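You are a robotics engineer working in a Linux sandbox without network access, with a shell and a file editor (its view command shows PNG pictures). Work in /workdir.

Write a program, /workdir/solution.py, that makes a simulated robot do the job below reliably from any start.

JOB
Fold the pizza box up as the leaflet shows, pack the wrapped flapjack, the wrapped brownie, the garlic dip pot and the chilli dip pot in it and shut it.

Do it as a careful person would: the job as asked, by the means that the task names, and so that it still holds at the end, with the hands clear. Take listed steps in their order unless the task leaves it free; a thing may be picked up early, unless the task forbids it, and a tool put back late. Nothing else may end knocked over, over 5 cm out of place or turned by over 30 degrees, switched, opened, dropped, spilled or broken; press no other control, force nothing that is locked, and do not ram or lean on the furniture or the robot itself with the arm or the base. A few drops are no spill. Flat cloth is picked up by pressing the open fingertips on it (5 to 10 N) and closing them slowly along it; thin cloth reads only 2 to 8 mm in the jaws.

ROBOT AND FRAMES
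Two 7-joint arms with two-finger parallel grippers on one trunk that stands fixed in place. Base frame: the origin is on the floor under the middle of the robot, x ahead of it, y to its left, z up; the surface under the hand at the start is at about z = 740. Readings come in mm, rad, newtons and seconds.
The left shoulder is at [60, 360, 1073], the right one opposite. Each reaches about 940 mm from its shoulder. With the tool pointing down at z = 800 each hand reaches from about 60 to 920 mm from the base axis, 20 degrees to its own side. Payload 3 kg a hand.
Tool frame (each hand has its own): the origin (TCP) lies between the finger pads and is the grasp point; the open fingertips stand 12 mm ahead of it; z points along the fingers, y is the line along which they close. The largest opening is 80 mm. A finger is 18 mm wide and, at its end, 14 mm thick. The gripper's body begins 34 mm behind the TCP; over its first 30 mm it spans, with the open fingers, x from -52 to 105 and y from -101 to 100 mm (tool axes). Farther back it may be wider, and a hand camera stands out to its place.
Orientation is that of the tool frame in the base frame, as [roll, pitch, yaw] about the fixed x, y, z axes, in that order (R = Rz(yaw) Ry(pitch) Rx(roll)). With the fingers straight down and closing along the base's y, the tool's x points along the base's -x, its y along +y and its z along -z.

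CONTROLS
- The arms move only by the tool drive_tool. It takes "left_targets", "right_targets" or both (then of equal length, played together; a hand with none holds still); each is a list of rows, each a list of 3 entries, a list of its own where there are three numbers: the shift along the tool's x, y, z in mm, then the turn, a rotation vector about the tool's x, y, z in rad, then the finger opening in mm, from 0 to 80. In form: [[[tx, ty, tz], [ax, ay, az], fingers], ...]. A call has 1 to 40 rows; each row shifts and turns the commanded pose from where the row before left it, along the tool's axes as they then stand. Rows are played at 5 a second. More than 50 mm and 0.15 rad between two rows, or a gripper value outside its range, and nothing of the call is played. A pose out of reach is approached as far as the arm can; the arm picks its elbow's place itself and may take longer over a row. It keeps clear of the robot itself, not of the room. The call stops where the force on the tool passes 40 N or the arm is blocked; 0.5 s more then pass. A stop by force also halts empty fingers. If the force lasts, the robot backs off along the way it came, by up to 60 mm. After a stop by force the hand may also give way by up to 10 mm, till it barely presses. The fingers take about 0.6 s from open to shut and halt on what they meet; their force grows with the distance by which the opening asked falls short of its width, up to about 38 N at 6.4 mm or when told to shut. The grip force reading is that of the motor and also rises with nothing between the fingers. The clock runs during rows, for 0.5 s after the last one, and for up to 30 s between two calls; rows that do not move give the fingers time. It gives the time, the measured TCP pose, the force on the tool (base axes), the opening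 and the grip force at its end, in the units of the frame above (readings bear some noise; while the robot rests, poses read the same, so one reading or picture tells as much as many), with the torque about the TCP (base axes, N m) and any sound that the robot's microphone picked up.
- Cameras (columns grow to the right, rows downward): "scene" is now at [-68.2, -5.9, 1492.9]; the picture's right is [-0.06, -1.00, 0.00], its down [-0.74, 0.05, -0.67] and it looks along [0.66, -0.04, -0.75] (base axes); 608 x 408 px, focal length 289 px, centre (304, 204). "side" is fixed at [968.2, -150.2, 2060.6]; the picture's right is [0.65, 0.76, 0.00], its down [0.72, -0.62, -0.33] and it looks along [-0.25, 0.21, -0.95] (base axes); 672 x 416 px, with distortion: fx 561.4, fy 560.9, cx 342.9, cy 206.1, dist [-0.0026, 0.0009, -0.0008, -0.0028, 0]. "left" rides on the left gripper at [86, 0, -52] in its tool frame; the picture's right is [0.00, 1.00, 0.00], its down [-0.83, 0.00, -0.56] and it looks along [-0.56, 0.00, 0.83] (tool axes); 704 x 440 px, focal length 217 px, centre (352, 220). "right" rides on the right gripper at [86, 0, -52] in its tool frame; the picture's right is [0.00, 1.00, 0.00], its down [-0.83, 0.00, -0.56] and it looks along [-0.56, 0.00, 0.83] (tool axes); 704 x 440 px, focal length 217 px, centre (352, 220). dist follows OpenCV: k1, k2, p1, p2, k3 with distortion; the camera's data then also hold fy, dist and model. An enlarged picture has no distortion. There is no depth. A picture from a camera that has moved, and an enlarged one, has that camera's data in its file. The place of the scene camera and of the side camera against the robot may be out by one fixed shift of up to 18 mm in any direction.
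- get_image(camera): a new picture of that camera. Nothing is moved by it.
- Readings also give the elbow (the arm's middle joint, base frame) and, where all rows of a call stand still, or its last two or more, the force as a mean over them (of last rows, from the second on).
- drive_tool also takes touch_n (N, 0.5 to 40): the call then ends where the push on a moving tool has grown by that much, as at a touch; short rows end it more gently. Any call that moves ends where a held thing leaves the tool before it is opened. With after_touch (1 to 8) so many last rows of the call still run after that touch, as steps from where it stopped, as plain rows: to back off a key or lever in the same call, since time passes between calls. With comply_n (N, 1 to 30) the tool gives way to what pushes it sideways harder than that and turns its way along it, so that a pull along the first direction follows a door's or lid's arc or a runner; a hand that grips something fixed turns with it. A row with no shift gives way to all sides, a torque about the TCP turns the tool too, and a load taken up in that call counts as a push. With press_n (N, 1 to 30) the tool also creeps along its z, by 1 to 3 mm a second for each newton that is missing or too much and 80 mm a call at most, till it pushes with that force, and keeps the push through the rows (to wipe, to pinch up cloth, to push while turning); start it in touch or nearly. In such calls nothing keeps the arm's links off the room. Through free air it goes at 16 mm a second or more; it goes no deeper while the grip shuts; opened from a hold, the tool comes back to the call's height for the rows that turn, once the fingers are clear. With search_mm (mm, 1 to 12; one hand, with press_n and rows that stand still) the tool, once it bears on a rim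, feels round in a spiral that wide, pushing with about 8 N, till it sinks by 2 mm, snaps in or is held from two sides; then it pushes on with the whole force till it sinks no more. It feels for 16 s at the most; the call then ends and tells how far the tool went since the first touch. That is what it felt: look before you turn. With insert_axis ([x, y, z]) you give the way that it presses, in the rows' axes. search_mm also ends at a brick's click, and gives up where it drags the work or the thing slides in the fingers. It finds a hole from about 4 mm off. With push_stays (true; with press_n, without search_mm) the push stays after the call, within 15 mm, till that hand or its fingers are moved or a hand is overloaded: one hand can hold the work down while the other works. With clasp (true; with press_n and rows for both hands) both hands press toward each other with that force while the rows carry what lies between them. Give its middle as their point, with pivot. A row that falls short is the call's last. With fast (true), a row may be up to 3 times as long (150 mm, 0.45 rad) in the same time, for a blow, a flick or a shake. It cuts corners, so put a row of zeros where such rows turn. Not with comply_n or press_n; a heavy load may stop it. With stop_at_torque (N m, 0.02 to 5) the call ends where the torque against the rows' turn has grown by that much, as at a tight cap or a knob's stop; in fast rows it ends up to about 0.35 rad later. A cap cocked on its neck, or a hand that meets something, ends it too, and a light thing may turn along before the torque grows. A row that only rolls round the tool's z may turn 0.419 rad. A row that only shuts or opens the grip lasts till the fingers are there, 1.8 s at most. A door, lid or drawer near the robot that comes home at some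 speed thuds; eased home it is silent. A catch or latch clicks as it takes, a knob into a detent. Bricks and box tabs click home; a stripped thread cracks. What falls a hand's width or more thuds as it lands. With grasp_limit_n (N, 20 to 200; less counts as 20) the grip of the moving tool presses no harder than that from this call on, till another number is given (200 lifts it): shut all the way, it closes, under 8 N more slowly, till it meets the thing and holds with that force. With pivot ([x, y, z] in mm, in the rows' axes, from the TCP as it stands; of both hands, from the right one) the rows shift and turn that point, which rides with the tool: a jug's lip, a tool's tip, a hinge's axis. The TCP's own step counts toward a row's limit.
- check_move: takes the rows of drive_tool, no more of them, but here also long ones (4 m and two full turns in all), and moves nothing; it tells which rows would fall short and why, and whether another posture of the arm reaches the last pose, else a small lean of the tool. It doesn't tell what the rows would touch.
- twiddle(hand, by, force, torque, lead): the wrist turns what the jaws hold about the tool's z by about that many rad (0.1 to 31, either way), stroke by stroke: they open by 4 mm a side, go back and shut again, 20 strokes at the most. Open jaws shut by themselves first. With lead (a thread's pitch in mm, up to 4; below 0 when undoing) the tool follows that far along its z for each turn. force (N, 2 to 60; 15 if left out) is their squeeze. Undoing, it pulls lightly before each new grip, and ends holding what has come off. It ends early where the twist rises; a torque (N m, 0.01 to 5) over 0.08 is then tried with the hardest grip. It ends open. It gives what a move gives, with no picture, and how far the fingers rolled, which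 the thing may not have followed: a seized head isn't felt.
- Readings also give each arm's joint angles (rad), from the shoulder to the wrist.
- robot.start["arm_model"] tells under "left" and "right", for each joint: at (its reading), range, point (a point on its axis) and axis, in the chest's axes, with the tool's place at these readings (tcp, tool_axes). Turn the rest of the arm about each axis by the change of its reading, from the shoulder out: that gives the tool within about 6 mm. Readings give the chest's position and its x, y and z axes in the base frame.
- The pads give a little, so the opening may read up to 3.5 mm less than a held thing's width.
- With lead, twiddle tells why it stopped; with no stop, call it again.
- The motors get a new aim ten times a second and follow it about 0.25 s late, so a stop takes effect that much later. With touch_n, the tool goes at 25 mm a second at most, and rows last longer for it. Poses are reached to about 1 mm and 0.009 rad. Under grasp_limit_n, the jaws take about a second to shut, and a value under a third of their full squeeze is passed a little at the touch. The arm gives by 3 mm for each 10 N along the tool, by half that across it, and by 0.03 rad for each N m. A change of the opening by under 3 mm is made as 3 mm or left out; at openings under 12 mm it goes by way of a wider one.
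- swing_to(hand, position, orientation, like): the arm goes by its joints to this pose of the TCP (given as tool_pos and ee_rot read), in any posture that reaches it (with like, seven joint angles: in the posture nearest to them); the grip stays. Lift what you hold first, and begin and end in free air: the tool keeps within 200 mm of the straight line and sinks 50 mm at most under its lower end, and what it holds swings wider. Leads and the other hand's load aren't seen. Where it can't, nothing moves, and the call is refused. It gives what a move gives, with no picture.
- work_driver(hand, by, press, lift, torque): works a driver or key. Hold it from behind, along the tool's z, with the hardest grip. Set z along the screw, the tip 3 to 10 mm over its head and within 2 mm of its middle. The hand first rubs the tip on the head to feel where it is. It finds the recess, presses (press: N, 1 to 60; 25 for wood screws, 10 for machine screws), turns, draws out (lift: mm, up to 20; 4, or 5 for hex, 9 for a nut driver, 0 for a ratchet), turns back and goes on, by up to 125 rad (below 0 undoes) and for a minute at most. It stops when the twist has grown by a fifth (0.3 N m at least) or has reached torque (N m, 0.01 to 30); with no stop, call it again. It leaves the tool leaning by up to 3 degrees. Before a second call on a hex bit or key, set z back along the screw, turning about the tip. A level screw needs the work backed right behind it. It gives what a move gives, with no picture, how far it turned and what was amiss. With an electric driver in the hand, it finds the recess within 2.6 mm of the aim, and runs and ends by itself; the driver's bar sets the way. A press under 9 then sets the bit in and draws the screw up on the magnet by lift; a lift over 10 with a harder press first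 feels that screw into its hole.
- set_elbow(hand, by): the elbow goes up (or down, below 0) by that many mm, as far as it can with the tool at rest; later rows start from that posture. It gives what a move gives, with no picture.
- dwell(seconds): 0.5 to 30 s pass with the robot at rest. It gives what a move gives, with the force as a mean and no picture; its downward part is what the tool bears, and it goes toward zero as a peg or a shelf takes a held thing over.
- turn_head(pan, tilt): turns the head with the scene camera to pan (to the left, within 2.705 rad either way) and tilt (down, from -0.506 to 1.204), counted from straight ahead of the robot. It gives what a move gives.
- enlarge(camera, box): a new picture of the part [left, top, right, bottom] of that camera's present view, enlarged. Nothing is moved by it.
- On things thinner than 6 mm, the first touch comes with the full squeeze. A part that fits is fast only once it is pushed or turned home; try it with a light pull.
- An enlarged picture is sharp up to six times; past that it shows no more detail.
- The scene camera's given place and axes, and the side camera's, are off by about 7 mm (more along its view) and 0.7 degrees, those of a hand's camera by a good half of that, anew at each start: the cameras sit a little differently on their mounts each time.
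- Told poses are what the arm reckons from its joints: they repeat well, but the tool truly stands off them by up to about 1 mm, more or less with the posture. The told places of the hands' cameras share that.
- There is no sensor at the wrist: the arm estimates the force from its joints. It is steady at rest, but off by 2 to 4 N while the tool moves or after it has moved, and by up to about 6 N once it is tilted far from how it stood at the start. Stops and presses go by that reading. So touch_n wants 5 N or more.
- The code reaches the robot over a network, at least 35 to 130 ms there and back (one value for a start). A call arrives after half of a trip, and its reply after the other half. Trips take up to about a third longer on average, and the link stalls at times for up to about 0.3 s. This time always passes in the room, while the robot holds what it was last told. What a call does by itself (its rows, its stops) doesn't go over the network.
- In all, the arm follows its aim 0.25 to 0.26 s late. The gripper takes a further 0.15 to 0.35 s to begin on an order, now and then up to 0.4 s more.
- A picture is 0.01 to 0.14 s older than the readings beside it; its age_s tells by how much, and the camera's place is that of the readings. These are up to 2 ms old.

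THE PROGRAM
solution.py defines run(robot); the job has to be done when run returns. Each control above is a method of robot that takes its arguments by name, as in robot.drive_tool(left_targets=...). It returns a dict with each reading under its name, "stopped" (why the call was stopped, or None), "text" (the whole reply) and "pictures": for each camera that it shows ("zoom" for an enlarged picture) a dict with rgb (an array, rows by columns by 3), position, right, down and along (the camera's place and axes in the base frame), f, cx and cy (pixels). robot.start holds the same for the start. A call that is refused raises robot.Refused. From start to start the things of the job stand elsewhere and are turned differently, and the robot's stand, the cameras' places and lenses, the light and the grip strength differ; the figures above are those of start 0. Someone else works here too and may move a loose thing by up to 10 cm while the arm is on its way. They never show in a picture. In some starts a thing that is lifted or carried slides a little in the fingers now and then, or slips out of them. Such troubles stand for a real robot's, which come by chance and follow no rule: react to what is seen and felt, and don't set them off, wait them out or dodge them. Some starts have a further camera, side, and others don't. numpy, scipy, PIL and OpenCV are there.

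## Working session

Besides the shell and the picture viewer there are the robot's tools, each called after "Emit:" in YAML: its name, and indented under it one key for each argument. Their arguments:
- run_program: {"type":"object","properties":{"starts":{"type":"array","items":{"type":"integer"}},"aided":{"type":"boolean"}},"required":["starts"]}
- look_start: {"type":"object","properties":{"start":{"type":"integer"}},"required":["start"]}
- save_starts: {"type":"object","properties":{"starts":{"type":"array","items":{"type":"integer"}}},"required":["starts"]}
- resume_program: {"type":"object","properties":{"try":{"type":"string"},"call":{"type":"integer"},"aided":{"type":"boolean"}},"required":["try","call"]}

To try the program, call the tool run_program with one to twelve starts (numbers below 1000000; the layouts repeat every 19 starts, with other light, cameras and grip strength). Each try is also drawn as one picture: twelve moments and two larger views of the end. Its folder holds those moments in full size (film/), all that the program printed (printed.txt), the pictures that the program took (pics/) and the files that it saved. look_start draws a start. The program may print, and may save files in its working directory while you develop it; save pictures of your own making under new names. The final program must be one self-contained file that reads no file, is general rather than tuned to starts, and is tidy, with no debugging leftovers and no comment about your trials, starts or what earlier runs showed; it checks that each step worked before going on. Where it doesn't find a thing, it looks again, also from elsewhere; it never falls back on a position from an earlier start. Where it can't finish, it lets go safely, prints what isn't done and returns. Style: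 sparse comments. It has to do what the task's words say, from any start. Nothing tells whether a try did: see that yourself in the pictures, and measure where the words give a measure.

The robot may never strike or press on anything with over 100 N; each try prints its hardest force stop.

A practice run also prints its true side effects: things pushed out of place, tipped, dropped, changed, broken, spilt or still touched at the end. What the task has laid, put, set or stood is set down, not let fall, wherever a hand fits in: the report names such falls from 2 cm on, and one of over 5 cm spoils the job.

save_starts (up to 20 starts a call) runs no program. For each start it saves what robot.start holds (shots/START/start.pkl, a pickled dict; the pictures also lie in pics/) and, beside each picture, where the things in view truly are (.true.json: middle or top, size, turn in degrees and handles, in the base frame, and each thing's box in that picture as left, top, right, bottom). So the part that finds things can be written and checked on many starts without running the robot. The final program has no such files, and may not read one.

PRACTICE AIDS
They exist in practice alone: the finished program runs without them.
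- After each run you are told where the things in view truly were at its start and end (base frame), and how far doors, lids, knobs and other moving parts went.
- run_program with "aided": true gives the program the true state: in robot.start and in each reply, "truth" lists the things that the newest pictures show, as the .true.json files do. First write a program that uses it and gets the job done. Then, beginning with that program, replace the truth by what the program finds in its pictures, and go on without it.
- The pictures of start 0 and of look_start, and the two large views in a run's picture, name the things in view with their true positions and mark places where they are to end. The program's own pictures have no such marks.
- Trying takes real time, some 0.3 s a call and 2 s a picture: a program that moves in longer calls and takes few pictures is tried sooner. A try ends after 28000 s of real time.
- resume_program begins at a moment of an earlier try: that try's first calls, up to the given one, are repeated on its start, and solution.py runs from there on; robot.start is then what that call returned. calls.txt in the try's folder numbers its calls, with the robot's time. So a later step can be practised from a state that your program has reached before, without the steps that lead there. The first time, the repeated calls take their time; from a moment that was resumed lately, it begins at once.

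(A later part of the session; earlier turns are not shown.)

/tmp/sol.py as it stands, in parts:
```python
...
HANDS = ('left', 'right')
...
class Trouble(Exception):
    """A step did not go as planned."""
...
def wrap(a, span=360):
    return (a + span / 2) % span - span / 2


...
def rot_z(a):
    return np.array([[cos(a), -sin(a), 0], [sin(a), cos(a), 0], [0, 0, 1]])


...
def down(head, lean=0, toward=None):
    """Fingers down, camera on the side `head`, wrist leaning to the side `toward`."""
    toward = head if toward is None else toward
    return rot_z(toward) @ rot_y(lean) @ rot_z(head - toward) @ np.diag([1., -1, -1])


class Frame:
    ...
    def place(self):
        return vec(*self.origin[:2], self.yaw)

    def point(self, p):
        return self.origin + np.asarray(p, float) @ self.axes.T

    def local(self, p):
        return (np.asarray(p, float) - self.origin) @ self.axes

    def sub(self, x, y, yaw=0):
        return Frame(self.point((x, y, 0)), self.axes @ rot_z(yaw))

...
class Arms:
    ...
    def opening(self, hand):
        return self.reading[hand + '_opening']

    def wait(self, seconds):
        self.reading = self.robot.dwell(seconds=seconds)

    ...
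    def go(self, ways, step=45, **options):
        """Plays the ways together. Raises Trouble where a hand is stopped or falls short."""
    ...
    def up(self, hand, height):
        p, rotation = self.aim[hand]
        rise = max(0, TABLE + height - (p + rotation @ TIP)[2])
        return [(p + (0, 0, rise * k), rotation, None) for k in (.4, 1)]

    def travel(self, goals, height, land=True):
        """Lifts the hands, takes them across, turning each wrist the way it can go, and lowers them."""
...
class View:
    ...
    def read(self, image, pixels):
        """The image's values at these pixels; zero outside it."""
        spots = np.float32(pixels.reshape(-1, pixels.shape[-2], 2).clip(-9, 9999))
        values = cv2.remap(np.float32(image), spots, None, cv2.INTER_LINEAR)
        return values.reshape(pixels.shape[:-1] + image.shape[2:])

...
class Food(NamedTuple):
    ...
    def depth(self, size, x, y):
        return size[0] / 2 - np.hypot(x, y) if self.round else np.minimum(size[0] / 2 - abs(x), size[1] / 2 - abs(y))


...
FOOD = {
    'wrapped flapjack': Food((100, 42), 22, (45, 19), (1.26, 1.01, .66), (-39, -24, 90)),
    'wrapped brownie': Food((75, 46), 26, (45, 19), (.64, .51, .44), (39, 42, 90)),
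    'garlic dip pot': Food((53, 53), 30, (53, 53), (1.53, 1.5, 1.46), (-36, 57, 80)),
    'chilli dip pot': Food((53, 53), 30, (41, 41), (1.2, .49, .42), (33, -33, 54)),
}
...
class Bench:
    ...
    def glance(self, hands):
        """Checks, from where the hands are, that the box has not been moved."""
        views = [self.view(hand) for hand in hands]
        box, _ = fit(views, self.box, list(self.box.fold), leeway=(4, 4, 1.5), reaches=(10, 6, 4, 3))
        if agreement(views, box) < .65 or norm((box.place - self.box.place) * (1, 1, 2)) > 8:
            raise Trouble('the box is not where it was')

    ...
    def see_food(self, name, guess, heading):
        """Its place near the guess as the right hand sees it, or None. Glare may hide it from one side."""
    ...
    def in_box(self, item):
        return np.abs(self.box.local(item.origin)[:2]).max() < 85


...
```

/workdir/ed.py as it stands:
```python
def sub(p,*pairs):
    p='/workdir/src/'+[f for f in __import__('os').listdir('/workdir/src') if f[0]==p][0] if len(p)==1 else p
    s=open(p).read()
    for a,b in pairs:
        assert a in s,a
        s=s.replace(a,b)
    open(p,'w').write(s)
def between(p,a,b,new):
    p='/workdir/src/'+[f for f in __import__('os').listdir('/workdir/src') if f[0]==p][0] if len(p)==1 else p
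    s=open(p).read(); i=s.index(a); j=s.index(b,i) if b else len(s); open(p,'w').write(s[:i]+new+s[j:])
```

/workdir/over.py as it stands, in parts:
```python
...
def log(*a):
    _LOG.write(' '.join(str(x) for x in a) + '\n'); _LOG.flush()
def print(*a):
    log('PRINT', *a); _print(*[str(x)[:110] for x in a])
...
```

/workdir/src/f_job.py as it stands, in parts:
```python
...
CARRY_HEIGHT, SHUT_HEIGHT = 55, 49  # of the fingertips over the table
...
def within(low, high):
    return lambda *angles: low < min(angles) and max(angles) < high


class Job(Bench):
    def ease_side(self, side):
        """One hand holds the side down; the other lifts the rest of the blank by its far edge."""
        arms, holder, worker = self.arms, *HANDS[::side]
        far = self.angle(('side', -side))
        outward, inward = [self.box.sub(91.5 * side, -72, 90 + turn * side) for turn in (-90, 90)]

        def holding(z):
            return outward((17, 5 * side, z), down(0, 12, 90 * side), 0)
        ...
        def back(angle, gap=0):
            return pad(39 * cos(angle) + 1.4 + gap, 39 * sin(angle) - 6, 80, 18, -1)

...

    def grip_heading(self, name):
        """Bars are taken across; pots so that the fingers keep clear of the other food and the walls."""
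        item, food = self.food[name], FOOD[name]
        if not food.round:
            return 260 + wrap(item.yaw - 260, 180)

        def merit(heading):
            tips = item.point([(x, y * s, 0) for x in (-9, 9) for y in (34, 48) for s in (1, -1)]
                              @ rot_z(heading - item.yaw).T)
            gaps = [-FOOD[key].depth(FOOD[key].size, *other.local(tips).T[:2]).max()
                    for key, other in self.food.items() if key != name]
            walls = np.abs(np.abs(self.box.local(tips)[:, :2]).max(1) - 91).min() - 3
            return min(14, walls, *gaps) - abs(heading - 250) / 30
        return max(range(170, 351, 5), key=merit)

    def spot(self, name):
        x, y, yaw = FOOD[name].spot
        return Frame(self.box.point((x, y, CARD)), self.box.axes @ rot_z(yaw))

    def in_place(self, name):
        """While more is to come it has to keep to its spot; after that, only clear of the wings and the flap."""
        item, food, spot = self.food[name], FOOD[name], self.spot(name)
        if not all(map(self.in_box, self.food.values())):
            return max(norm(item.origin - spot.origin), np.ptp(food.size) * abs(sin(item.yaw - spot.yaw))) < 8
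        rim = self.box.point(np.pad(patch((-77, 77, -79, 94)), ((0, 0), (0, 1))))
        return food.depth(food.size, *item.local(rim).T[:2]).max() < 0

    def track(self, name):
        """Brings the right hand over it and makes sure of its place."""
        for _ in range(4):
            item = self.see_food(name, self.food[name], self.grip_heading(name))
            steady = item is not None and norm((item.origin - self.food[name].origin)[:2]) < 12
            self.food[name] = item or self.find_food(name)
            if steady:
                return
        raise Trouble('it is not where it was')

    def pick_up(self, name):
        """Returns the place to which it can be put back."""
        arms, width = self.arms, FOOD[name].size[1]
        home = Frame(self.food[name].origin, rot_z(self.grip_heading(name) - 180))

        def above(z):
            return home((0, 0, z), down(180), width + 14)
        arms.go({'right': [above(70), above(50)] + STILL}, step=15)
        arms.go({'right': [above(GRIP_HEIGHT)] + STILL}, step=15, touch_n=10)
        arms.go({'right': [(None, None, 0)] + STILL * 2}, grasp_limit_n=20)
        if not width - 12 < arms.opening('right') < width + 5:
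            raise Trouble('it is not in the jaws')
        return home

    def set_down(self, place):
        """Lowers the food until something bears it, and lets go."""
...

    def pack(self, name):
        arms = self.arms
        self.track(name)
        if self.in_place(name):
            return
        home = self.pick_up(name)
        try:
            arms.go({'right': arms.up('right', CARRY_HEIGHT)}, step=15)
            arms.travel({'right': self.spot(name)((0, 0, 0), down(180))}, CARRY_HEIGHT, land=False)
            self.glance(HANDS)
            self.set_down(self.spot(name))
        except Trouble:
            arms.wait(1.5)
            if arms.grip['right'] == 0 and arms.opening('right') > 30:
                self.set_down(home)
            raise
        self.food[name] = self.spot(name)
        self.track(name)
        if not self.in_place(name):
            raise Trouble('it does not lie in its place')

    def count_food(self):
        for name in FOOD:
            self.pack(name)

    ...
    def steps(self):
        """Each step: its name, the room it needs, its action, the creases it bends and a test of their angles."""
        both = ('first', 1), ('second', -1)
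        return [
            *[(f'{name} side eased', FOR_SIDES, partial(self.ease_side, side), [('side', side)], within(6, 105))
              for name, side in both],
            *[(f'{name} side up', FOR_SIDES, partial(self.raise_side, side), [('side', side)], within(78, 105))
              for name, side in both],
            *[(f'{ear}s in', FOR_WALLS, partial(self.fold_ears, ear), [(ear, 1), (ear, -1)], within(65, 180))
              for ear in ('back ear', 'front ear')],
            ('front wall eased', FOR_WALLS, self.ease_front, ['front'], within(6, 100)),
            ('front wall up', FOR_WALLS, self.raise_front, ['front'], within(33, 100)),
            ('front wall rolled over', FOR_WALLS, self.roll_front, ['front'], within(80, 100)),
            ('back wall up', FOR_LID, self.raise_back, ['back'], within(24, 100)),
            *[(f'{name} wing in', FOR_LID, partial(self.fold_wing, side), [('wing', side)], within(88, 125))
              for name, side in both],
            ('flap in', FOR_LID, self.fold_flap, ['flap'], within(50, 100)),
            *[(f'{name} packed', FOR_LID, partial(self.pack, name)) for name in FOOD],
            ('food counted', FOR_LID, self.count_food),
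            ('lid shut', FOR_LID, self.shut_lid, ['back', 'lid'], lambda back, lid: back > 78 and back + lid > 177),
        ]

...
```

```bash
cd /workdir && cat > st2.py <<'E'
import re,glob,sys,collections
import numpy as np
D=collections.defaultdict(list)
for d in sorted(sum([glob.glob(f'runs/{r}*') for r in sys.argv[1:]],[])):
    step=None
    try: L=open(d+'/log.txt').read().split('\n')
    except: continue
    for l in L:
        m=re.match(r'#### (.*) @',l)
        if m: step=m[1]
        if '== survey' in l:
            for k,a,b in re.findall(r'(\w+) (-?\d+)/(-?[\d.]+)',l):
                D[step,k].append((int(a),float(b),d[5:]))
for k,v in D.items():
    a=np.array([x[:2] for x in v]); e=a[:,0]-a[:,1]
    print(k,len(v),'meas',a[:,0].min(),np.median(a[:,0]),a[:,0].max(),'true',a[:,1].min(),np.median(a[:,1]),a[:,1].max(),'err %.1f %.1f %.1f'%(e.min(),np.median(e),e.max()))
E
python3 st2.py 070 071 072; W=230 ./R 072_start32 'flapjack packed' 'END' | head -50
```

```text
('first side eased', 'Rs') 43 meas 1.0 11.0 11.0 true 1.2 10.8 11.4 err -1.0 -0.2 0.6
('second side eased', 'Ls') 32 meas 8.0 11.0 11.0 true 10.1 10.7 10.9 err -2.5 0.2 0.9
('first side up', 'Rs') 32 meas 88.0 92.0 96.0 true 89.5 93.75 94.1 err -3.9 -1.2 2.1
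('second side up', 'Ls') 32 meas 83.0 92.0 96.0 true 86.0 93.0 93.8 err -3.0 -1.0 6.5
('back ears in', 'Rbe') 32 meas 88.0 92.0 96.0 true 87.2 89.25 91.1 err -2.3 2.4 6.3
('back ears in', 'Lbe') 32 meas 88.0 88.0 93.0 true 88.6 90.5 93.1 err -5.1 -2.1 3.9
('front ears in', 'Rfe') 32 meas 87.0 89.0 93.0 true 86.8 89.8 91.8 err -2.7 -0.0 3.4
('front ears in', 'Lfe') 32 meas 88.0 92.0 94.0 true 88.5 90.30000000000001 92.7 err -3.3 2.0 4.5
('front wall eased', 'Fw') 41 meas 2.0 8.0 16.0 true 0.9 7.6 15.3 err -0.6 0.7 2.2
('front wall up', 'Fw') 30 meas 44.0 45.0 46.0 true 37.5 44.35 45.9 err -1.2 0.3 8.5
('front wall rolled over', 'Fw') 30 meas 83.0 86.0 93.0 true 89.3 89.3 89.4 err -6.3 -3.3 3.7
('back wall up', 'Bw') 30 meas 31.0 32.0 32.0 true 32.4 32.9 86.3 err -55.3 -1.0 -0.6
('first wing in', 'Rw') 33 meas 83.0 94.0 105.0 true 93.6 97.9 103.2 err -16.2 -3.5 7.3
('second wing in', 'Lw') 29 meas 89.0 93.0 102.0 true 92.1 97.6 100.4 err -7.1 -5.2 3.8
('flap in', 'Fl') 31 meas 8.0 64.0 79.0 true 61.3 63.4 64.1 err -55.4 0.4 15.3
('lid shut', 'Bw') 36 meas 52.0 85.0 92.0 true 51.7 86.8 86.9 err -19.4 -1.2 5.2
('lid shut', 'Lid') 36 meas 55.0 93.0 108.0 true 55.0 93.6 94.4 err -8.5 -0.5 18.1
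#### wrapped flapjack packed @313 t=500.1
[314 504] travel:196<see_food:909 l[39 381 251]F[1 1 0]o24 r[118 -245 85]F[0 -2 2]o56 flapjack=[499 -79 761 -93 0]
 == food @315 wrapped flapjack [498.7 -76.8 750. -94.] err [-0.3 2.2 -1.] [0.89, 0.91]
[316 505] travel:196<see_food:909 l[39 381 251]F[1 0 0]o24 r[100 -219 86]F[1 0 0]o56 
 == food @317 wrapped flapjack [498.6 -77.3 750. -93.] err [-0.4 1.7 0.] [0.86, 0.86]
[318 507] pick_up:1199<pack:1227 r[99 -220 60]F[0 -2 1]o56 
[319 509] pick_up:1200<pack:1227 r[100 -219 40]F[0 -2 3]o56 STOP stopped in row 3 (right hand): the force on the tool changed by as much as was asked; the commanded ["stopped in row 3 (right hand): the force on the tool changed by
PRINT wrapped flapjack packed: stopped in row 3 (right hand): the force on the tool changed by as much as was asked; the commanded pose now lies on the row's line, as far along as the tool got
[320 511] let_go:818 l[39 381 251]F[1 0 0]o70 r[100 -219 40]F[0 -2 2]o56 
[321 513] let_go:822 l[39 381 301]F[0 1 -1]o70 r[100 -219 89]F[0 -1 1]o56 
[322 516] travel:196<survey:780 l[106 138 250]F[1 0 1]o70 r[101 -141 249]F[-1 -3 0]o56 
 == survey @325 [396.4 140.1 0.8] err [0.4 0.1 -0.2] [0.99] 
[326 519] travel:196<see_food:909 l[38 380 250]F[1 -1 0]o70 r[99 -219 85]F[0 -2 -1]o56 
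 == food @327 wrapped flapjack [498.7 -76.8 750. -93.] err [-0.3 2.2 0.] [0.86, 0.86]
[328 521] pick_up:1199<pack:1227 r[98 -218 60]F[0 -1 0]o56 
[329 523] pick_up:1200<pack:1227 r[99 -218 40]F[0 -1 3]o56 STOP stopped in row 3 (right hand): the force on the tool changed by as much as was asked; the commanded ["stopped in row 3 (right hand): the force on the tool changed by 
PRINT wrapped flapjack packed: stopped in row 3 (right hand): the force on the tool changed by as much as was asked; the commanded pose now lies on the row's line, as far along as the tool got
[330 524] let_go:818 l[38 380 250]F[0 -1 0]o70 r[99 -218 40]F[0 0 2]o56 
[331 526] let_go:822 l[39 379 300]F[0 0 0]o70 r[99 -218 90]F[-1 -1 0]o56 
[332 529] travel:196<survey:780 l[105 138 250]F[1 0 0]o70 r[100 -142 250]F[0 -1 1]o56 
 == survey @335 [396.4 140. 0.7] err [0.4 -0. -0.3] [0.99] 
[336 532] travel:196<see_food:909 l[38 380 250]F[2 0 0]o70 r[98 -219 85]F[-1 0 3]o56 
 == food @337 wrapped flapjack [498.7 -76.8 750. -93.] err [-0.3 2.2 0.] [0.87, 0.86]
[338 534] pick_up:1199<pack:1227 r[99 -218 60]F[-2 0 0]o56 
[339 536] pick_up:1200<pack:1227 r[100 -219 40]F[0 -2 2]o56 STOP stopped in row 3 (right hand): the force on the tool changed by as much as was asked; the commanded ["stopped in row 3 (right hand): the force on the tool changed by
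PRINT wrapped flapjack packed: stopped in row 3 (right hand): the force on the tool changed by as much as was asked; the commanded pose now lies on the row's line, as far along as the tool got
[340 537] let_go:818 l[38 379 250]F[1 0 0]o70 r[98 -219 40]F[-1 -2 1]o56 
[341 539] let_go:822 l[38 379 300]F[1 0 -1]o70 r[99 -218 90]F[0 -1 0]o56 
[342 542] travel:196<survey:780 l[105 139 250]F[0 -1 1]o70 r[101 -140 250]F[0 -2 1]o56 
 == survey @345 [396.3 139.9 0.7] err [0.3 -0.1 -0.3] [0.98] 
[346 545] travel:196<see_food:909 l[39 380 250]F[1 -1 0]o70 r[99 -218 85]F[-2 -1 0]o56 
 == food @347 wrapped flapjack [498.6 -77.3 750. -93.] err [-0.4 1.7 0.] [0.86, 0.86]
[348 547] pick_up:1199<pack:1227 r[98 -218 60]F[1 -1 2]o56 
[349 549] pick_up:1200<pack:1227 r[100 -218 40]F[0 -2 2]o56 STOP stopped in row 3 (right hand): the force on the tool changed by as much as was asked; the commanded ["stopped in row 3 (right hand): the force on the tool changed by
PRINT wrapped flapjack packed: stopped in row 3 (right hand): the force on the tool changed by as much as was asked; the commanded pose now lies on the row's line, as far along as the tool got
[350 550] let_go:818 l[38 380 250]F[0 -1 1]o70 r[98 -218 40]F[-1 -2 2]o56 
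[351 552] let_go:822 l[38 380 301]F[1 -1 0]o70 r[99 -218 90]F[-1 0 1]o56 
[352 555] travel:196<survey:780 l[105 139 250]F[1 -1 1]o70 r[100 -142 250]F[-2 -1 0]o56 
 == survey @355 [396.5 140.1 0.7] err [0.5 0.1 -0.3] [0.97] 
[356 557] let_go:818 l[105 139 250]F[1 -1 2]o70 r[100 -142 250]F[-2 -1 0]o56 
[357 558] let_go:822 l[105 139 300]F[1 1 0]o70 r[100 -142 300]F[-1 -1 1]o56 
PRINT Not done: wrapped flapjack packed, wrapped brownie packed, garlic dip pot packed, chilli dip pot packed, food counted, lid shut
END 558.2 cpu 22 {'box': array([396., 140., 741., 1., 0.]), 'wrapped flapjack': array([499., -79., 761., -93., 0.]), 'wrapped brownie': array([594., -107., 763., -93., 0.]), 'garlic dip pot': array([438., -57., 765., -93., 0.]), '
```

```bash
cd /workdir && python3 - <<'E'
import re,glob
for d in sorted(glob.glob('runs/07[012]*')):
    step=None
    for l in open(d+'/log.txt'):
        m=re.match(r'#### (.*) @',l)
        if m: step=m[1]
        if '== survey' in l:
            for k,a,b in re.findall(r'(\w+) (-?\d+)/(-?[\d.]+)',l):
                if abs(int(a)-float(b))>8 or (step=='front wall eased' and float(b)<7): print(d[5:],step,re.sub(r' +',' ',l.strip())[:150])
E
```

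```text
070_start10 front wall eased == survey @168 [584.6 158.2 0.8] err [-0.4 0.2 -0.2] [1.0] Fw 2/0.9
070_start10 front wall eased == survey @179 [585.4 156.9 0.9] err [ 0.4 -0.1 -0.1] [1.0] Fw 2/1.0
070_start10 front wall eased == survey @190 [586.4 155.2 1.2] err [-0.6 0.2 0.2] [1.0] Fw 2/0.9
070_start10 front wall eased == survey @201 [588.1 154.1 1.5] err [0.1 0.1 0.5] [1.0] Fw 2/0.9
070_start11 lid shut == survey @424 [479.5 80.4 6.8] err [-0.5 0.4 -0.2] [0.96] Bw 67/86.4 Lid 108/89.9
070_start11 lid shut == survey @424 [479.5 80.4 6.8] err [-0.5 0.4 -0.2] [0.96] Bw 67/86.4 Lid 108/89.9
070_start11 lid shut == survey @433 [479.9 80.2 6.9] err [-0.1 0.2 -0.1] [0.98] Bw 84/86.4 Lid 104/89.9
070_start12 front wall eased == survey @187 [549.8 219.2 -5.2] err [-0.2 0.2 -0.2] [1.0] Fw 6/4.8
070_start13 front wall eased == survey @158 [564. 228.4 0.5] err [1. 0.4 0.5] [1.0] Fw 8/6.4
070_start13 front wall up == survey @171 [564.7 232.2 0.1] err [0.7 1.2 0.1] [0.96] Fw 46/37.5
070_start13 flap in == survey @272 [405.2 144.4 2. ] err [ 1.2 0.4 -0. ] [0.92] Fl 73/63.4
070_start3 front wall eased == survey @170 [553.5 119.6 -5.2] err [ 0.5 -1.4 -0.2] [0.99] Fw 8/5.8
070_start3 front wall up == survey @183 [554.4 123.4 -5.9] err [ 0.4 -0.6 0.1] [0.98] Fw 46/37.8
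070_start3 lid shut == survey @385 [484.4 64.8 4.2] err [ 1.4 -0.2 0.2] [0.98] Bw 92/86.8 Lid 85/93.5
070_start4 flap in == survey @288 [446.3 113.7 8.5] err [ 1.3 -0.3 0.5] [0.95] Fl 11/63.5
070_start4 flap in == survey @299 [447.5 103.8 8.4] err [ 1.5 -0.2 0.4] [0.97] Fl 8/63.4
070_start7 flap in == survey @292 [439.6 112.1 5.3] err [1.6 1.1 0.3] [0.9, 0.9, 0.9, 0.9] Fl 79/63.7
071_start24 front wall eased == survey @210 [530.6 226.8 -9.5] err [-0.4 -0.2 0.5] [1.0] Fw 2/0.9
071_start24 front wall eased == survey @224 [530.7 226.4 -9.4] err [-0.3 0.4 -0.4] [1.0] Fw 2/1.0
071_start24 front wall eased == survey @238 [531.9 226.2 -9.2] err [-0.1 0.2 -0.2] [1.0] Fw 2/0.9
071_start24 front wall eased == survey @252 [532. 225.2 -9.2] err [-1. 0.2 -0.2] [1.0] Fw 2/1.0
071_start28 front wall eased == survey @196 [511.7 319.3 -10.5] err [-0.3 0.3 -0.5] [1.0] Fw 4/2.9
071_start28 front wall eased == survey @210 [511.5 317.5 -10.7] err [-0.5 -0.5 0.3] [1.0] Fw 6/4.9
071_start28 back wall up == survey @315 [399.6 191.8 5.4] err [-0.4 0.8 0.4] [0.97] Bw 31/86.3
072_start25 first wing in == survey @276 [419.9 124.2 -1.7] err [0.9 0.2 0.3] [0.94] Rw 83/94.9
072_start25 first wing in == survey @300 [421.3 123. -1.4] err [ 1.3 0. -0.4] [0.97] Rw 87/101.7
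072_start25 first wing in == survey @323 [422. 122.8 -1.2] err [ 1. -0.2 -0.2] [0.97] Rw 88/102.8
072_start25 first wing in == survey @347 [423.2 121.9 -1. ] err [ 1.2 -0.1 -0. ] [0.96] Rw 87/103.2
072_start26 first wing in == survey @302 [429.2 110.9 3. ] err [-0.8 -0.1 -0. ] [0.97] Rw 88/96.1
```

```bash
cd /workdir && cat > /tmp/e.py <<'E'
from ed import *
between('f','    def grip_heading(self, name):','    def spot(self, name):','''    def grip(self, name):
        """Bars are taken across, pots from any side, so that the fingers keep clear of other food and the walls."""
        item, (length, width) = self.food[name], FOOD[name].size
        fingers = [(x, side * (width / 2 + y), 0) for x in (-10, 0, 10) for y in (7, 16, 26) for side in (1, -1)]

        def option(heading, shift):
            frame = Frame(item.origin, rot_z(heading - 180)).sub(shift, 0)
            tips = frame.point(fingers)
            gaps = [-FOOD[key].depth(FOOD[key].size, *other.local(tips).T[:2]).max()
                    for key, other in self.food.items() if key != name]
            walls = np.abs(np.abs(self.box.local(tips)[:, :2]).max(1) - 91).min() - 4
            return Grip(frame, heading, shift, min(10, walls, *gaps))
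        if FOOD[name].round:
            options = [option(heading, 0) for heading in range(170, 351, 5)]
        else:
            options = [option(260 + wrap(item.yaw - 260, 180), shift) for shift in np.linspace(-.3, .3, 13) * length]
        return max(options, key=lambda grip: grip.room - abs(grip.heading - 250) / 30 - abs(grip.shift) / 5)

''')
sub('f',("class Job(Bench):",'''class Grip(NamedTuple):
    frame: Frame
    heading: float
    shift: float  # from the middle of the food, along it
    room: float


class Job(Bench):'''),
("self.see_food(name, self.food[name], self.grip_heading(name))","self.see_food(name, self.food[name], self.grip(name).heading)"),
('''    def pick_up(self, name):
        """Returns the place to which it can be put back."""
        arms, width = self.arms, FOOD[name].size[1]
        home = Frame(self.food[name].origin, rot_z(self.grip_heading(name) - 180))

        def above(z):
            return home((0, 0, z), down(180), width + 14)
''','''    def pick_up(self, place, width):
        arms = self.arms

        def above(z):
            return place((0, 0, z), down(180), width + 14)
'''),
('''            raise Trouble('it is not in the jaws')
        return home
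''','''            raise Trouble('it is not in the jaws')
'''),
("within(88, 125)","within(75, 125)"),("back + lid > 177","back + lid > 173"))
between('f','    def pack(self, name):','    def count_food','''    def stow(self, name):
        arms = self.arms
        self.track(name)
        grip = self.grip(name)
        goal = self.spot(name).sub(grip.shift, 0)
        self.pick_up(grip.frame, FOOD[name].size[1])
        try:
            arms.go({'right': arms.up('right', CARRY_HEIGHT)}, step=15)
            arms.travel({'right': goal((0, 0, 0), down(180))}, CARRY_HEIGHT, land=False)
            self.glance(HANDS)
            self.set_down(goal)
        except Trouble:
            arms.wait(1.5)
            if arms.grip['right'] == 0 and arms.opening('right') > 30:
                self.set_down(grip.frame)
            raise
        self.food[name] = self.spot(name)
        self.track(name)
        if not self.in_place(name):
            raise Trouble('it does not lie in its place')

    def outside(self):
        return [name for name, item in self.food.items() if not self.in_box(item)]

    def pack(self, name):
        """Packs it, but first what leaves the fingers no room beside it."""
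        for key in [key for key in self.outside() if key != name] + [name]:
            self.track(key)
        while not self.in_place(name):
            self.stow(max([name, *self.outside()], key=lambda key: min(3, self.grip(key).room)))

''')
sub('f',("if not all(map(self.in_box, self.food.values())):","if self.outside():"))
E
python3 /tmp/e.py && ./build dev from=072_start32:wrapped\ flapjack; grep -h "front wall eased" -A30 runs/072*/log.txt | grep -o "Fw [0-9]*/[0-9.]*" | tr '\n' ' '; echo; for d in runs/07[012]*; do grep -o "Bw [0-9]*/[0-9.]* Lid [0-9]*/[0-9.]*" $d/log.txt | tr '\n' ';'; done
```

```text
resume 072_start32 call 313 wrapped flapjack packed
Fw 8/7.7 Fw 46/42.7 Fw 8/7.6 Fw 46/38.9 Fw 8/7.6 Fw 45/44.0 Fw 8/7.6 Fw 44/42.5 Fw 8/7.6 Fw 44/43.1 Fw 8/7.3 Fw 45/44.7 Fw 8/7.6 Fw 44/44.2 Fw 7/7.6 Fw 45/37.7 Fw 8/7.9 Fw 45/38.2 Fw 8/7.8 Fw 46/38.6 Fw 8/7.3 Fw 45/43.5 Fw 8/7.6 Fw 45/41.9 
Bw 67/86.4 Lid 108/89.9;Bw 84/86.4 Lid 104/89.9;Bw 86/86.8 Lid 93/93.5;Bw 86/86.9 Lid 90/94.0;Bw 91/86.9 Lid 92/93.9;Bw 92/86.8 Lid 85/93.5;Bw 87/86.9 Lid 89/93.9;Bw 87/86.9 Lid 92/93.9;Bw 85/86.8 Lid 90/92.9;Bw 87/86.8 Lid 89/93.4;Bw 87/86.9 Lid 96/94.2;Bw 84/86.9 Lid 95/94.3;Bw 87/86.9 Lid 96/94.2;Bw 86/86.9 Lid 93/94.4;Bw 52/51.7 Lid 55/55.0;Bw 53/54.4 Lid 59/57.0;Bw 53/54.4 Lid 58/56.9;Bw 54/54.4 Lid 57/56.9;Bw 85/86.9 Lid 94/93.9;Bw 85/86.9 Lid 93/94.2;Bw 84/86.8 Lid 97/94.0;Bw 86/86.9 Lid 95/93.9;Bw 85/86.8 Lid 92/93.6;Bw 84/86.8 Lid 98/93.6;Bw 85/86.8 Lid 93/93.7;Bw 86/86.8 Lid 91/93.6;Bw 86/86.8 Lid 91/93.6;Bw 86/86.8 Lid 91/93.6;Bw 86/86.8 Lid 91/93.7;Bw 86/86.8 Lid 93/93.4;Bw 84/86.8 Lid 95/93.3;Bw 84/86.8 Lid 98/93.3;Bw 84/86.8 Lid 96/93.7;Bw 85/86.8 Lid 93/93.7;Bw 85/86.8 Lid 93/93.5;Bw 84/86.8 Lid 94/93.8;
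```

```bash
cd /workdir && python3 -c "
from ed import *
sub('f',(\"['front'], within(6, 100)\",\"['front'], within(5, 100)\"))" && ./build dev from=072_start32:wrapped\ flapjack
```

```text
resume 072_start32 call 313 wrapped flapjack packed
```

Emit:
resume_program:
  try: "072_start32"
  call: 313
  aided: true

```text
start 32: the program ran to its end; ended at 674 s after 132 calls; force stops 0; side effects: none; picture: runs/073_start32/film.png
truly, at the start (base frame, mm): pizza box middle [570.0, 190.0, 741.0], turned 60.0 degrees; wrapped flapjack middle [517.0, -103.0, 761.0], turned -93.0 degrees; pizza box inside top [569.0, 191.0, 743.0], turned 60.0 degrees; wrapped brownie middle [594.0, -107.0, 763.0], turned -93.0 degrees; garlic dip pot middle [439.0, -56.0, 765.0], turned -93.0 degrees; chilli dip pot middle [434.0, -140.0, 765.0], turned -93.0 degrees; pizza box back wall middle [470.0, 249.0, 741.0], turned to 0.0 degrees (shut 90.0, open 0.0); pizza box right side middle [627.0, 286.0, 741.0], turned to 0.0 degrees (shut 90.0, open 0.0); pizza box left side middle [514.0, 94.0, 741.0], turned to 0.0 degrees (shut 90.0, open 0.0); pizza box right back ear middle [527.0, 344.0, 741.0], turned to 0.0 degrees (shut 90.0, open 0.0); pizza box left back ear middle [415.0, 153.0, 741.0], turned to 0.0 degrees (shut 90.0, open 0.0); pizza box front wall middle [671.0, 132.0, 741.0], turned to -0.0 degrees (shut 90.0, open 0.0); pizza box lid middle [374.0, 305.0, 741.0], turned to 0.0 degrees (shut 90.0, open 0.0); pizza box wall top middle [690.0, 120.0, 741.0], turned to 0.0 degrees (shut 90.0, open 0.0); burner cap middle [595.0, -360.0, 748.0], turned -90.0 degrees; small flame crown middle [515.0, -360.0, 757.0], turned -90.0 degrees
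truly, at the end (base frame, mm): pizza box middle [395.0, 137.0, 741.0], turned 1.0 degrees; wrapped flapjack middle [356.0, 110.0, 754.0], turned -89.0 degrees; pizza box inside top [395.0, 139.0, 743.0], turned 1.0 degrees; wrapped brownie middle [432.0, 177.0, 756.0], turned -89.0 degrees; garlic dip pot middle [357.0, 193.0, 758.0], turned -82.0 degrees; chilli dip pot middle [428.0, 103.0, 758.0], turned -109.0 degrees; pizza box right front ear middle [463.0, 45.0, 761.0], turned to 89.5 degrees (shut 90.0, open 0.0); pizza box wall top middle [396.0, 44.0, 781.0], turned to 79.1 degrees (shut 90.0, open 0.0); pizza box right back ear middle [462.0, 232.0, 761.0], turned to 89.3 degrees (shut 90.0, open 0.0); pizza box inner wall middle [396.0, 48.0, 763.0], turned to 99.7 degrees (shut 90.0, open 0.0); pizza box front wall middle [396.0, 40.0, 761.0], turned to 89.4 degrees (shut 90.0, open 0.0); pizza box lid flap middle [396.0, 52.0, 763.0], turned to 85.5 degrees (shut 90.0, open 0.0); pizza box back wall middle [393.0, 235.0, 761.0], turned to 86.9 degrees (shut 90.0, open 0.0); pizza box right lid wing middle [480.0, 143.0, 764.0], turned to 96.6 degrees (shut 90.0, open 0.0); green board middle [516.0, -102.0, 745.0], turned -93.0 degrees; pizza box right side middle [486.0, 139.0, 761.0], turned to 90.2 degrees (shut 90.0, open 0.0)
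truly, parts that move: pizza box back wall turns from 90 (shut) to 0 (open) degrees: 0 at the start, -2.4 to 90.7 on the way, 86.9 at the end; pizza box right side turns from 90 (shut) to 0 (open) degrees: 0 at the start, 0 to 158.5 on the way, 90.2 at the end; pizza box left side turns from 90 (shut) to 0 (open) degrees: 0 at the start, 0 to 158 on the way, 90.1 at the end; pizza box right back ear turns from 90 (shut) to 0 (open) degrees: 0 at the start, -72.2 to 155.9 on the way, 89.3 at the end; pizza box left back ear turns from 90 (shut) to 0 (open) degrees: 0 at the start, -70.6 to 157.9 on the way, 89.3 at the end; pizza box front wall turns from 90 (shut) to 0 (open) degrees: -0 at the start, -0 to 91.4 on the way, 89.4 at the end; pizza box lid turns from 90 (shut) to 0 (open) degrees: 0 at the start, -2.2 to 93.9 on the way, 93.9 at the end; pizza box wall top turns from 90 (shut) to 0 (open) degrees: 0 at the start, 0 to 98.2 on the way, 79.1 at the end
The box is folded, packed and shut.
```

```bash
cd /workdir && ./build dev && cp solution.py keep_074.py
```

```text
(no output)
```

Emit:
run_program:
  starts: [39,42,48,49,53,54,55,40,41,43,46,47]
  aided: true

```text
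start 39: the program ran to its end; ended at 717 s after 469 calls; force stops 0; side effects: none; picture: runs/074_start39/film.png
truly, at the start (base frame, mm): pizza box middle [602.0, 187.0, 741.0], turned 29.0 degrees; wrapped flapjack middle [574.0, -168.0, 761.0], turned 142.0 degrees; pizza box inside top [601.0, 189.0, 743.0], turned 29.0 degrees; wrapped brownie middle [526.0, -228.0, 763.0], turned 142.0 degrees; garlic dip pot middle [657.0, -131.0, 765.0], turned 142.0 degrees; chilli dip pot middle [591.0, -79.0, 765.0], turned 142.0 degrees; pizza box back wall middle [545.0, 289.0, 741.0], turned to 0.0 degrees (shut 90.0, open 0.0); pizza box left side middle [505.0, 133.0, 741.0], turned to 0.0 degrees (shut 90.0, open 0.0); pizza box right side middle [699.0, 242.0, 741.0], turned to 0.0 degrees (shut 90.0, open 0.0); pizza box left back ear middle [449.0, 233.0, 741.0], turned to 0.0 degrees (shut 90.0, open 0.0); pizza box right back ear middle [642.0, 342.0, 741.0], turned to 0.0 degrees (shut 90.0, open 0.0); pizza box front wall middle [659.0, 86.0, 741.0], turned to -0.0 degrees (shut 90.0, open 0.0); pizza box lid middle [491.0, 385.0, 741.0], turned to 0.0 degrees (shut 90.0, open 0.0); small flame crown middle [515.0, -360.0, 757.0], turned -90.0 degrees; pizza box wall top middle [671.0, 66.0, 741.0], turned to 0.0 degrees (shut 90.0, open 0.0); pizza box left front ear middle [563.0, 31.0, 741.0], turned to 0.0 degrees (shut 90.0, open 0.0)
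truly, at the end (base frame, mm): pizza box middle [447.0, 117.0, 741.0], turned 7.0 degrees; wrapped flapjack middle [413.0, 88.0, 754.0], turned 97.0 degrees; pizza box inside top [447.0, 119.0, 743.0], turned 7.0 degrees; wrapped brownie middle [481.0, 165.0, 756.0], turned 98.0 degrees; garlic dip pot middle [404.0, 168.0, 758.0], turned 149.0 degrees; chilli dip pot middle [485.0, 88.0, 758.0], turned 134.0 degrees; pizza box wall top middle [459.0, 25.0, 781.0], turned to 79.3 degrees (shut 90.0, open 0.0); pizza box right back ear middle [504.0, 219.0, 761.0], turned to 89.3 degrees (shut 90.0, open 0.0); pizza box lid flap middle [458.0, 33.0, 765.0], turned to 85.9 degrees (shut 90.0, open 0.0); pizza box front wall middle [459.0, 21.0, 761.0], turned to 89.3 degrees (shut 90.0, open 0.0); pizza box inner wall middle [458.0, 28.0, 763.0], turned to 99.5 degrees (shut 90.0, open 0.0); pizza box right front ear middle [526.0, 33.0, 761.0], turned to 89.5 degrees (shut 90.0, open 0.0); pizza box back wall middle [435.0, 214.0, 761.0], turned to 86.8 degrees (shut 90.0, open 0.0); pizza box lid middle [446.0, 124.0, 780.0], turned to 93.4 degrees (shut 90.0, open 0.0); pizza box left front ear middle [392.0, 16.0, 761.0], turned to 89.5 degrees (shut 90.0, open 0.0); pizza box right lid wing middle [531.0, 133.0, 765.0], turned to 97.8 degrees (shut 90.0, open 0.0)
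truly, parts that move: pizza box back wall turns from 90 (shut) to 0 (open) degrees: 0 at the start, -2.4 to 90.7 on the way, 86.8 at the end; pizza box left side turns from 90 (shut) to 0 (open) degrees: 0 at the start, 0 to 157.9 on the way, 89.9 at the end; pizza box right side turns from 90 (shut) to 0 (open) degrees: 0 at the start, 0 to 158.5 on the way, 90.1 at the end; pizza box left back ear turns from 90 (shut) to 0 (open) degrees: 0 at the start, -70.3 to 158 on the way, 89.3 at the end; pizza box right back ear turns from 90 (shut) to 0 (open) degrees: 0 at the start, -72.3 to 153.8 on the way, 89.3 at the end; pizza box front wall turns from 90 (shut) to 0 (open) degrees: -0 at the start, -0 to 91.6 on the way, 89.3 at the end; pizza box lid turns from 90 (shut) to 0 (open) degrees: 0 at the start, -1.7 to 93.4 on the way, 93.4 at the end; pizza box wall top turns from 90 (shut) to 0 (open) degrees: 0 at the start, 0 to 98.2 on the way, 79.3 at the end
The box is folded, packed and shut.

start 42: the program ran to its end; ended at 706 s after 460 calls; force stops 1, the hardest at 40 N; side effects: none; picture: runs/074_start42/film.png
truly, at the start (base frame, mm): pizza box middle [596.0, 150.0, 741.0], turned -9.0 degrees; wrapped flapjack middle [497.0, -172.0, 761.0], turned -126.0 degrees; pizza box inside top [596.0, 152.0, 743.0], turned -9.0 degrees; wrapped brownie middle [560.0, -217.0, 763.0], turned -126.0 degrees; garlic dip pot middle [456.0, -91.0, 765.0], turned -126.0 degrees; chilli dip pot middle [407.0, -159.0, 765.0], turned -126.0 degrees; pizza box back wall middle [614.0, 265.0, 741.0], turned to -0.0 degrees (shut 90.0, open 0.0); pizza box left side middle [486.0, 168.0, 741.0], turned to 0.0 degrees (shut 90.0,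 open 0.0); pizza box right side middle [705.0, 132.0, 741.0], turned to 0.0 degrees (shut 90.0, open 0.0); pizza box left back ear middle [505.0, 282.0, 741.0], turned to 0.0 degrees (shut 90.0, open 0.0); pizza box right back ear middle [723.0, 247.0, 741.0], turned to 0.0 degrees (shut 90.0, open 0.0); burner cap middle [595.0, -360.0, 748.0], turned -90.0 degrees; small flame crown middle [515.0, -360.0, 757.0], turned -90.0 degrees; pizza box front wall middle [577.0, 35.0, 741.0], turned to -0.0 degrees (shut 90.0, open 0.0); pizza box lid middle [632.0, 374.0, 741.0], turned to 0.0 degrees (shut 90.0, open 0.0); pizza box wall top middle [573.0, 13.0, 741.0], turned to 0.0 degrees (shut 90.0, open 0.0)
truly, at the end (base frame, mm): pizza box middle [447.0, 114.0, 741.0], turned 7.0 degrees; wrapped flapjack middle [412.0, 88.0, 754.0], turned -83.0 degrees; pizza box inside top [447.0, 116.0, 743.0], turned 7.0 degrees; wrapped brownie middle [482.0, 162.0, 756.0], turned -83.0 degrees; garlic dip pot middle [403.0, 166.0, 758.0], turned -108.0 degrees; chilli dip pot middle [484.0, 86.0, 758.0], turned -134.0 degrees; pizza box wall top middle [459.0, 21.0, 781.0], turned to 79.7 degrees (shut 90.0, open 0.0); pizza box right back ear middle [504.0, 216.0, 761.0], turned to 89.3 degrees (shut 90.0, open 0.0); pizza box front wall middle [459.0, 18.0, 761.0], turned to 89.3 degrees (shut 90.0, open 0.0); pizza box inner wall middle [458.0, 25.0, 763.0], turned to 99.1 degrees (shut 90.0, open 0.0); pizza box lid flap middle [458.0, 30.0, 764.0], turned to 85.7 degrees (shut 90.0, open 0.0); pizza box right front ear middle [525.0, 30.0, 761.0], turned to 89.5 degrees (shut 90.0, open 0.0); pizza box back wall middle [435.0, 211.0, 761.0], turned to 86.8 degrees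 (shut 90.0, open 0.0); pizza box lid middle [446.0, 121.0, 780.0], turned to 93.7 degrees (shut 90.0, open 0.0); pizza box left front ear middle [392.0, 13.0, 761.0], turned to 89.5 degrees (shut 90.0, open 0.0); pizza box right lid wing middle [531.0, 129.0, 765.0], turned to 97.3 degrees (shut 90.0, open 0.0)
truly, parts that move: pizza box back wall turns from 90 (shut) to 0 (open) degrees: -0 at the start, -2.3 to 90.7 on the way, 86.8 at the end; pizza box left side turns from 90 (shut) to 0 (open) degrees: 0 at the start, 0 to 158.2 on the way, 90.3 at the end; pizza box right side turns from 90 (shut) to 0 (open) degrees: 0 at the start, 0 to 158.5 on the way, 90.8 at the end; pizza box left back ear turns from 90 (shut) to 0 (open) degrees: 0 at the start, -71.1 to 160.4 on the way, 89.3 at the end; pizza box right back ear turns from 90 (shut) to 0 (open) degrees: 0 at the start, -72.3 to 151.3 on the way, 89.3 at the end; pizza box front wall turns from 90 (shut) to 0 (open) degrees: -0 at the start, -0 to 91.4 on the way, 89.3 at the end; pizza box lid turns from 90 (shut) to 0 (open) degrees: 0 at the start, -1.6 to 93.7 on the way, 93.7 at the end; pizza box wall top turns from 90 (shut) to 0 (open) degrees: 0 at the start, 0 to 98.9 on the way, 79.7 at the end
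moving the box: stopped in row 21 (right hand): the force on the tool passed its limit at 40 N (the readings a
The box is folded, packed and shut.

start 48: the program ran to its end; ended at 730 s after 462 calls; force stops 0; side effects: none; picture: runs/074_start48/film.png
truly, at the start (base frame, mm): pizza box middle [668.0, 189.0, 741.0], turned -5.0 degrees; wrapped flapjack middle [629.0, -196.0, 761.0], turned 132.0 degrees; pizza box inside top [668.0, 191.0, 743.0], turned -5.0 degrees; wrapped brownie middle [572.0, -248.0, 763.0], turned 132.0 degrees; garlic dip pot middle [717.0, -173.0, 765.0], turned 132.0 degrees; chilli dip pot middle [661.0, -111.0, 765.0], turned 132.0 degrees; pizza box left side middle [557.0, 199.0, 741.0], turned to 0.0 degrees (shut 90.0, open 0.0); pizza box left back ear middle [568.0, 314.0, 741.0], turned to 0.0 degrees (shut 90.0, open 0.0); pizza box left front ear middle [548.0, 82.0, 741.0], turned to 0.0 degrees (shut 90.0, open 0.0); pizza box back wall middle [678.0, 305.0, 741.0], turned to 0.0 degrees (shut 90.0, open 0.0); pizza box front wall middle [658.0, 73.0, 741.0], turned to -0.0 degrees (shut 90.0, open 0.0); pizza box wall top middle [657.0, 51.0, 741.0], turned to 0.0 degrees (shut 90.0, open 0.0); pizza box inner wall middle [655.0, 28.0, 741.0], turned to 0.0 degrees (shut 90.0, open 0.0); pizza box right side middle [779.0, 180.0, 741.0], turned to 0.0 degrees (shut 90.0, open 0.0); pizza box right back ear middle [788.0, 295.0, 741.0], turned to 0.0 degrees (shut 90.0, open 0.0); pizza box right front ear middle [769.0, 63.0, 741.0], turned to 0.0 degrees (shut 90.0, open 0.0)
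truly, at the end (base frame, mm): pizza box middle [491.0, 65.0, 741.0], turned 5.0 degrees; wrapped flapjack middle [455.0, 36.0, 754.0], turned 96.0 degrees; pizza box inside top [491.0, 66.0, 743.0], turned 5.0 degrees; wrapped brownie middle [526.0, 110.0, 756.0], turned 95.0 degrees; garlic dip pot middle [449.0, 119.0, 758.0], turned 147.0 degrees; chilli dip pot middle [526.0, 35.0, 758.0], turned 121.0 degrees; pizza box wall top middle [500.0, -28.0, 781.0], turned to 78.6 degrees (shut 90.0, open 0.0); pizza box inner wall middle [500.0, -25.0, 763.0], turned to 100.1 degrees (shut 90.0, open 0.0); pizza box front wall middle [500.0, -32.0, 761.0], turned to 89.4 degrees (shut 90.0, open 0.0); pizza box lid flap middle [499.0, -20.0, 763.0], turned to 85.5 degrees (shut 90.0, open 0.0); pizza box back wall middle [482.0, 162.0, 761.0], turned to 86.9 degrees (shut 90.0, open 0.0); pizza box right back ear middle [551.0, 164.0, 761.0], turned to 89.2 degrees (shut 90.0, open 0.0); pizza box left front ear middle [433.0, -35.0, 761.0], turned to 89.5 degrees (shut 90.0, open 0.0); pizza box right front ear middle [567.0, -22.0, 761.0], turned to 89.5 degrees (shut 90.0, open 0.0); pizza box lid middle [490.0, 72.0, 779.0], turned to 93.9 degrees (shut 90.0, open 0.0); pizza box left back ear middle [413.0, 151.0, 761.0], turned to 89.3 degrees (shut 90.0, open 0.0)
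truly, parts that move: pizza box left side turns from 90 (shut) to 0 (open) degrees: 0 at the start, 0 to 155.4 on the way, 90 at the end; pizza box left back ear turns from 90 (shut) to 0 (open) degrees: 0 at the start, -61.8 to 154.3 on the way, 89.3 at the end; pizza box left front ear turns from 90 (shut) to 0 (open) degrees: 0 at the start, -61.8 to 157.7 on the way, 89.5 at the end; pizza box back wall turns from 90 (shut) to 0 (open) degrees: 0 at the start, -2.3 to 90.7 on the way, 86.9 at the end; pizza box front wall turns from 90 (shut) to 0 (open) degrees: -0 at the start, -0 to 91.6 on the way, 89.4 at the end; pizza box wall top turns from 90 (shut) to 0 (open) degrees: 0 at the start, 0 to 97.2 on the way, 78.6 at the end; pizza box inner wall turns from 90 (shut) to 0 (open) degrees: 0 at the start, 0 to 109.1 on the way, 100.1 at the end; pizza box right side turns from 90 (shut) to 0 (open) degrees: 0 at the start, 0 to 153.1 on the way, 89.5 at the end
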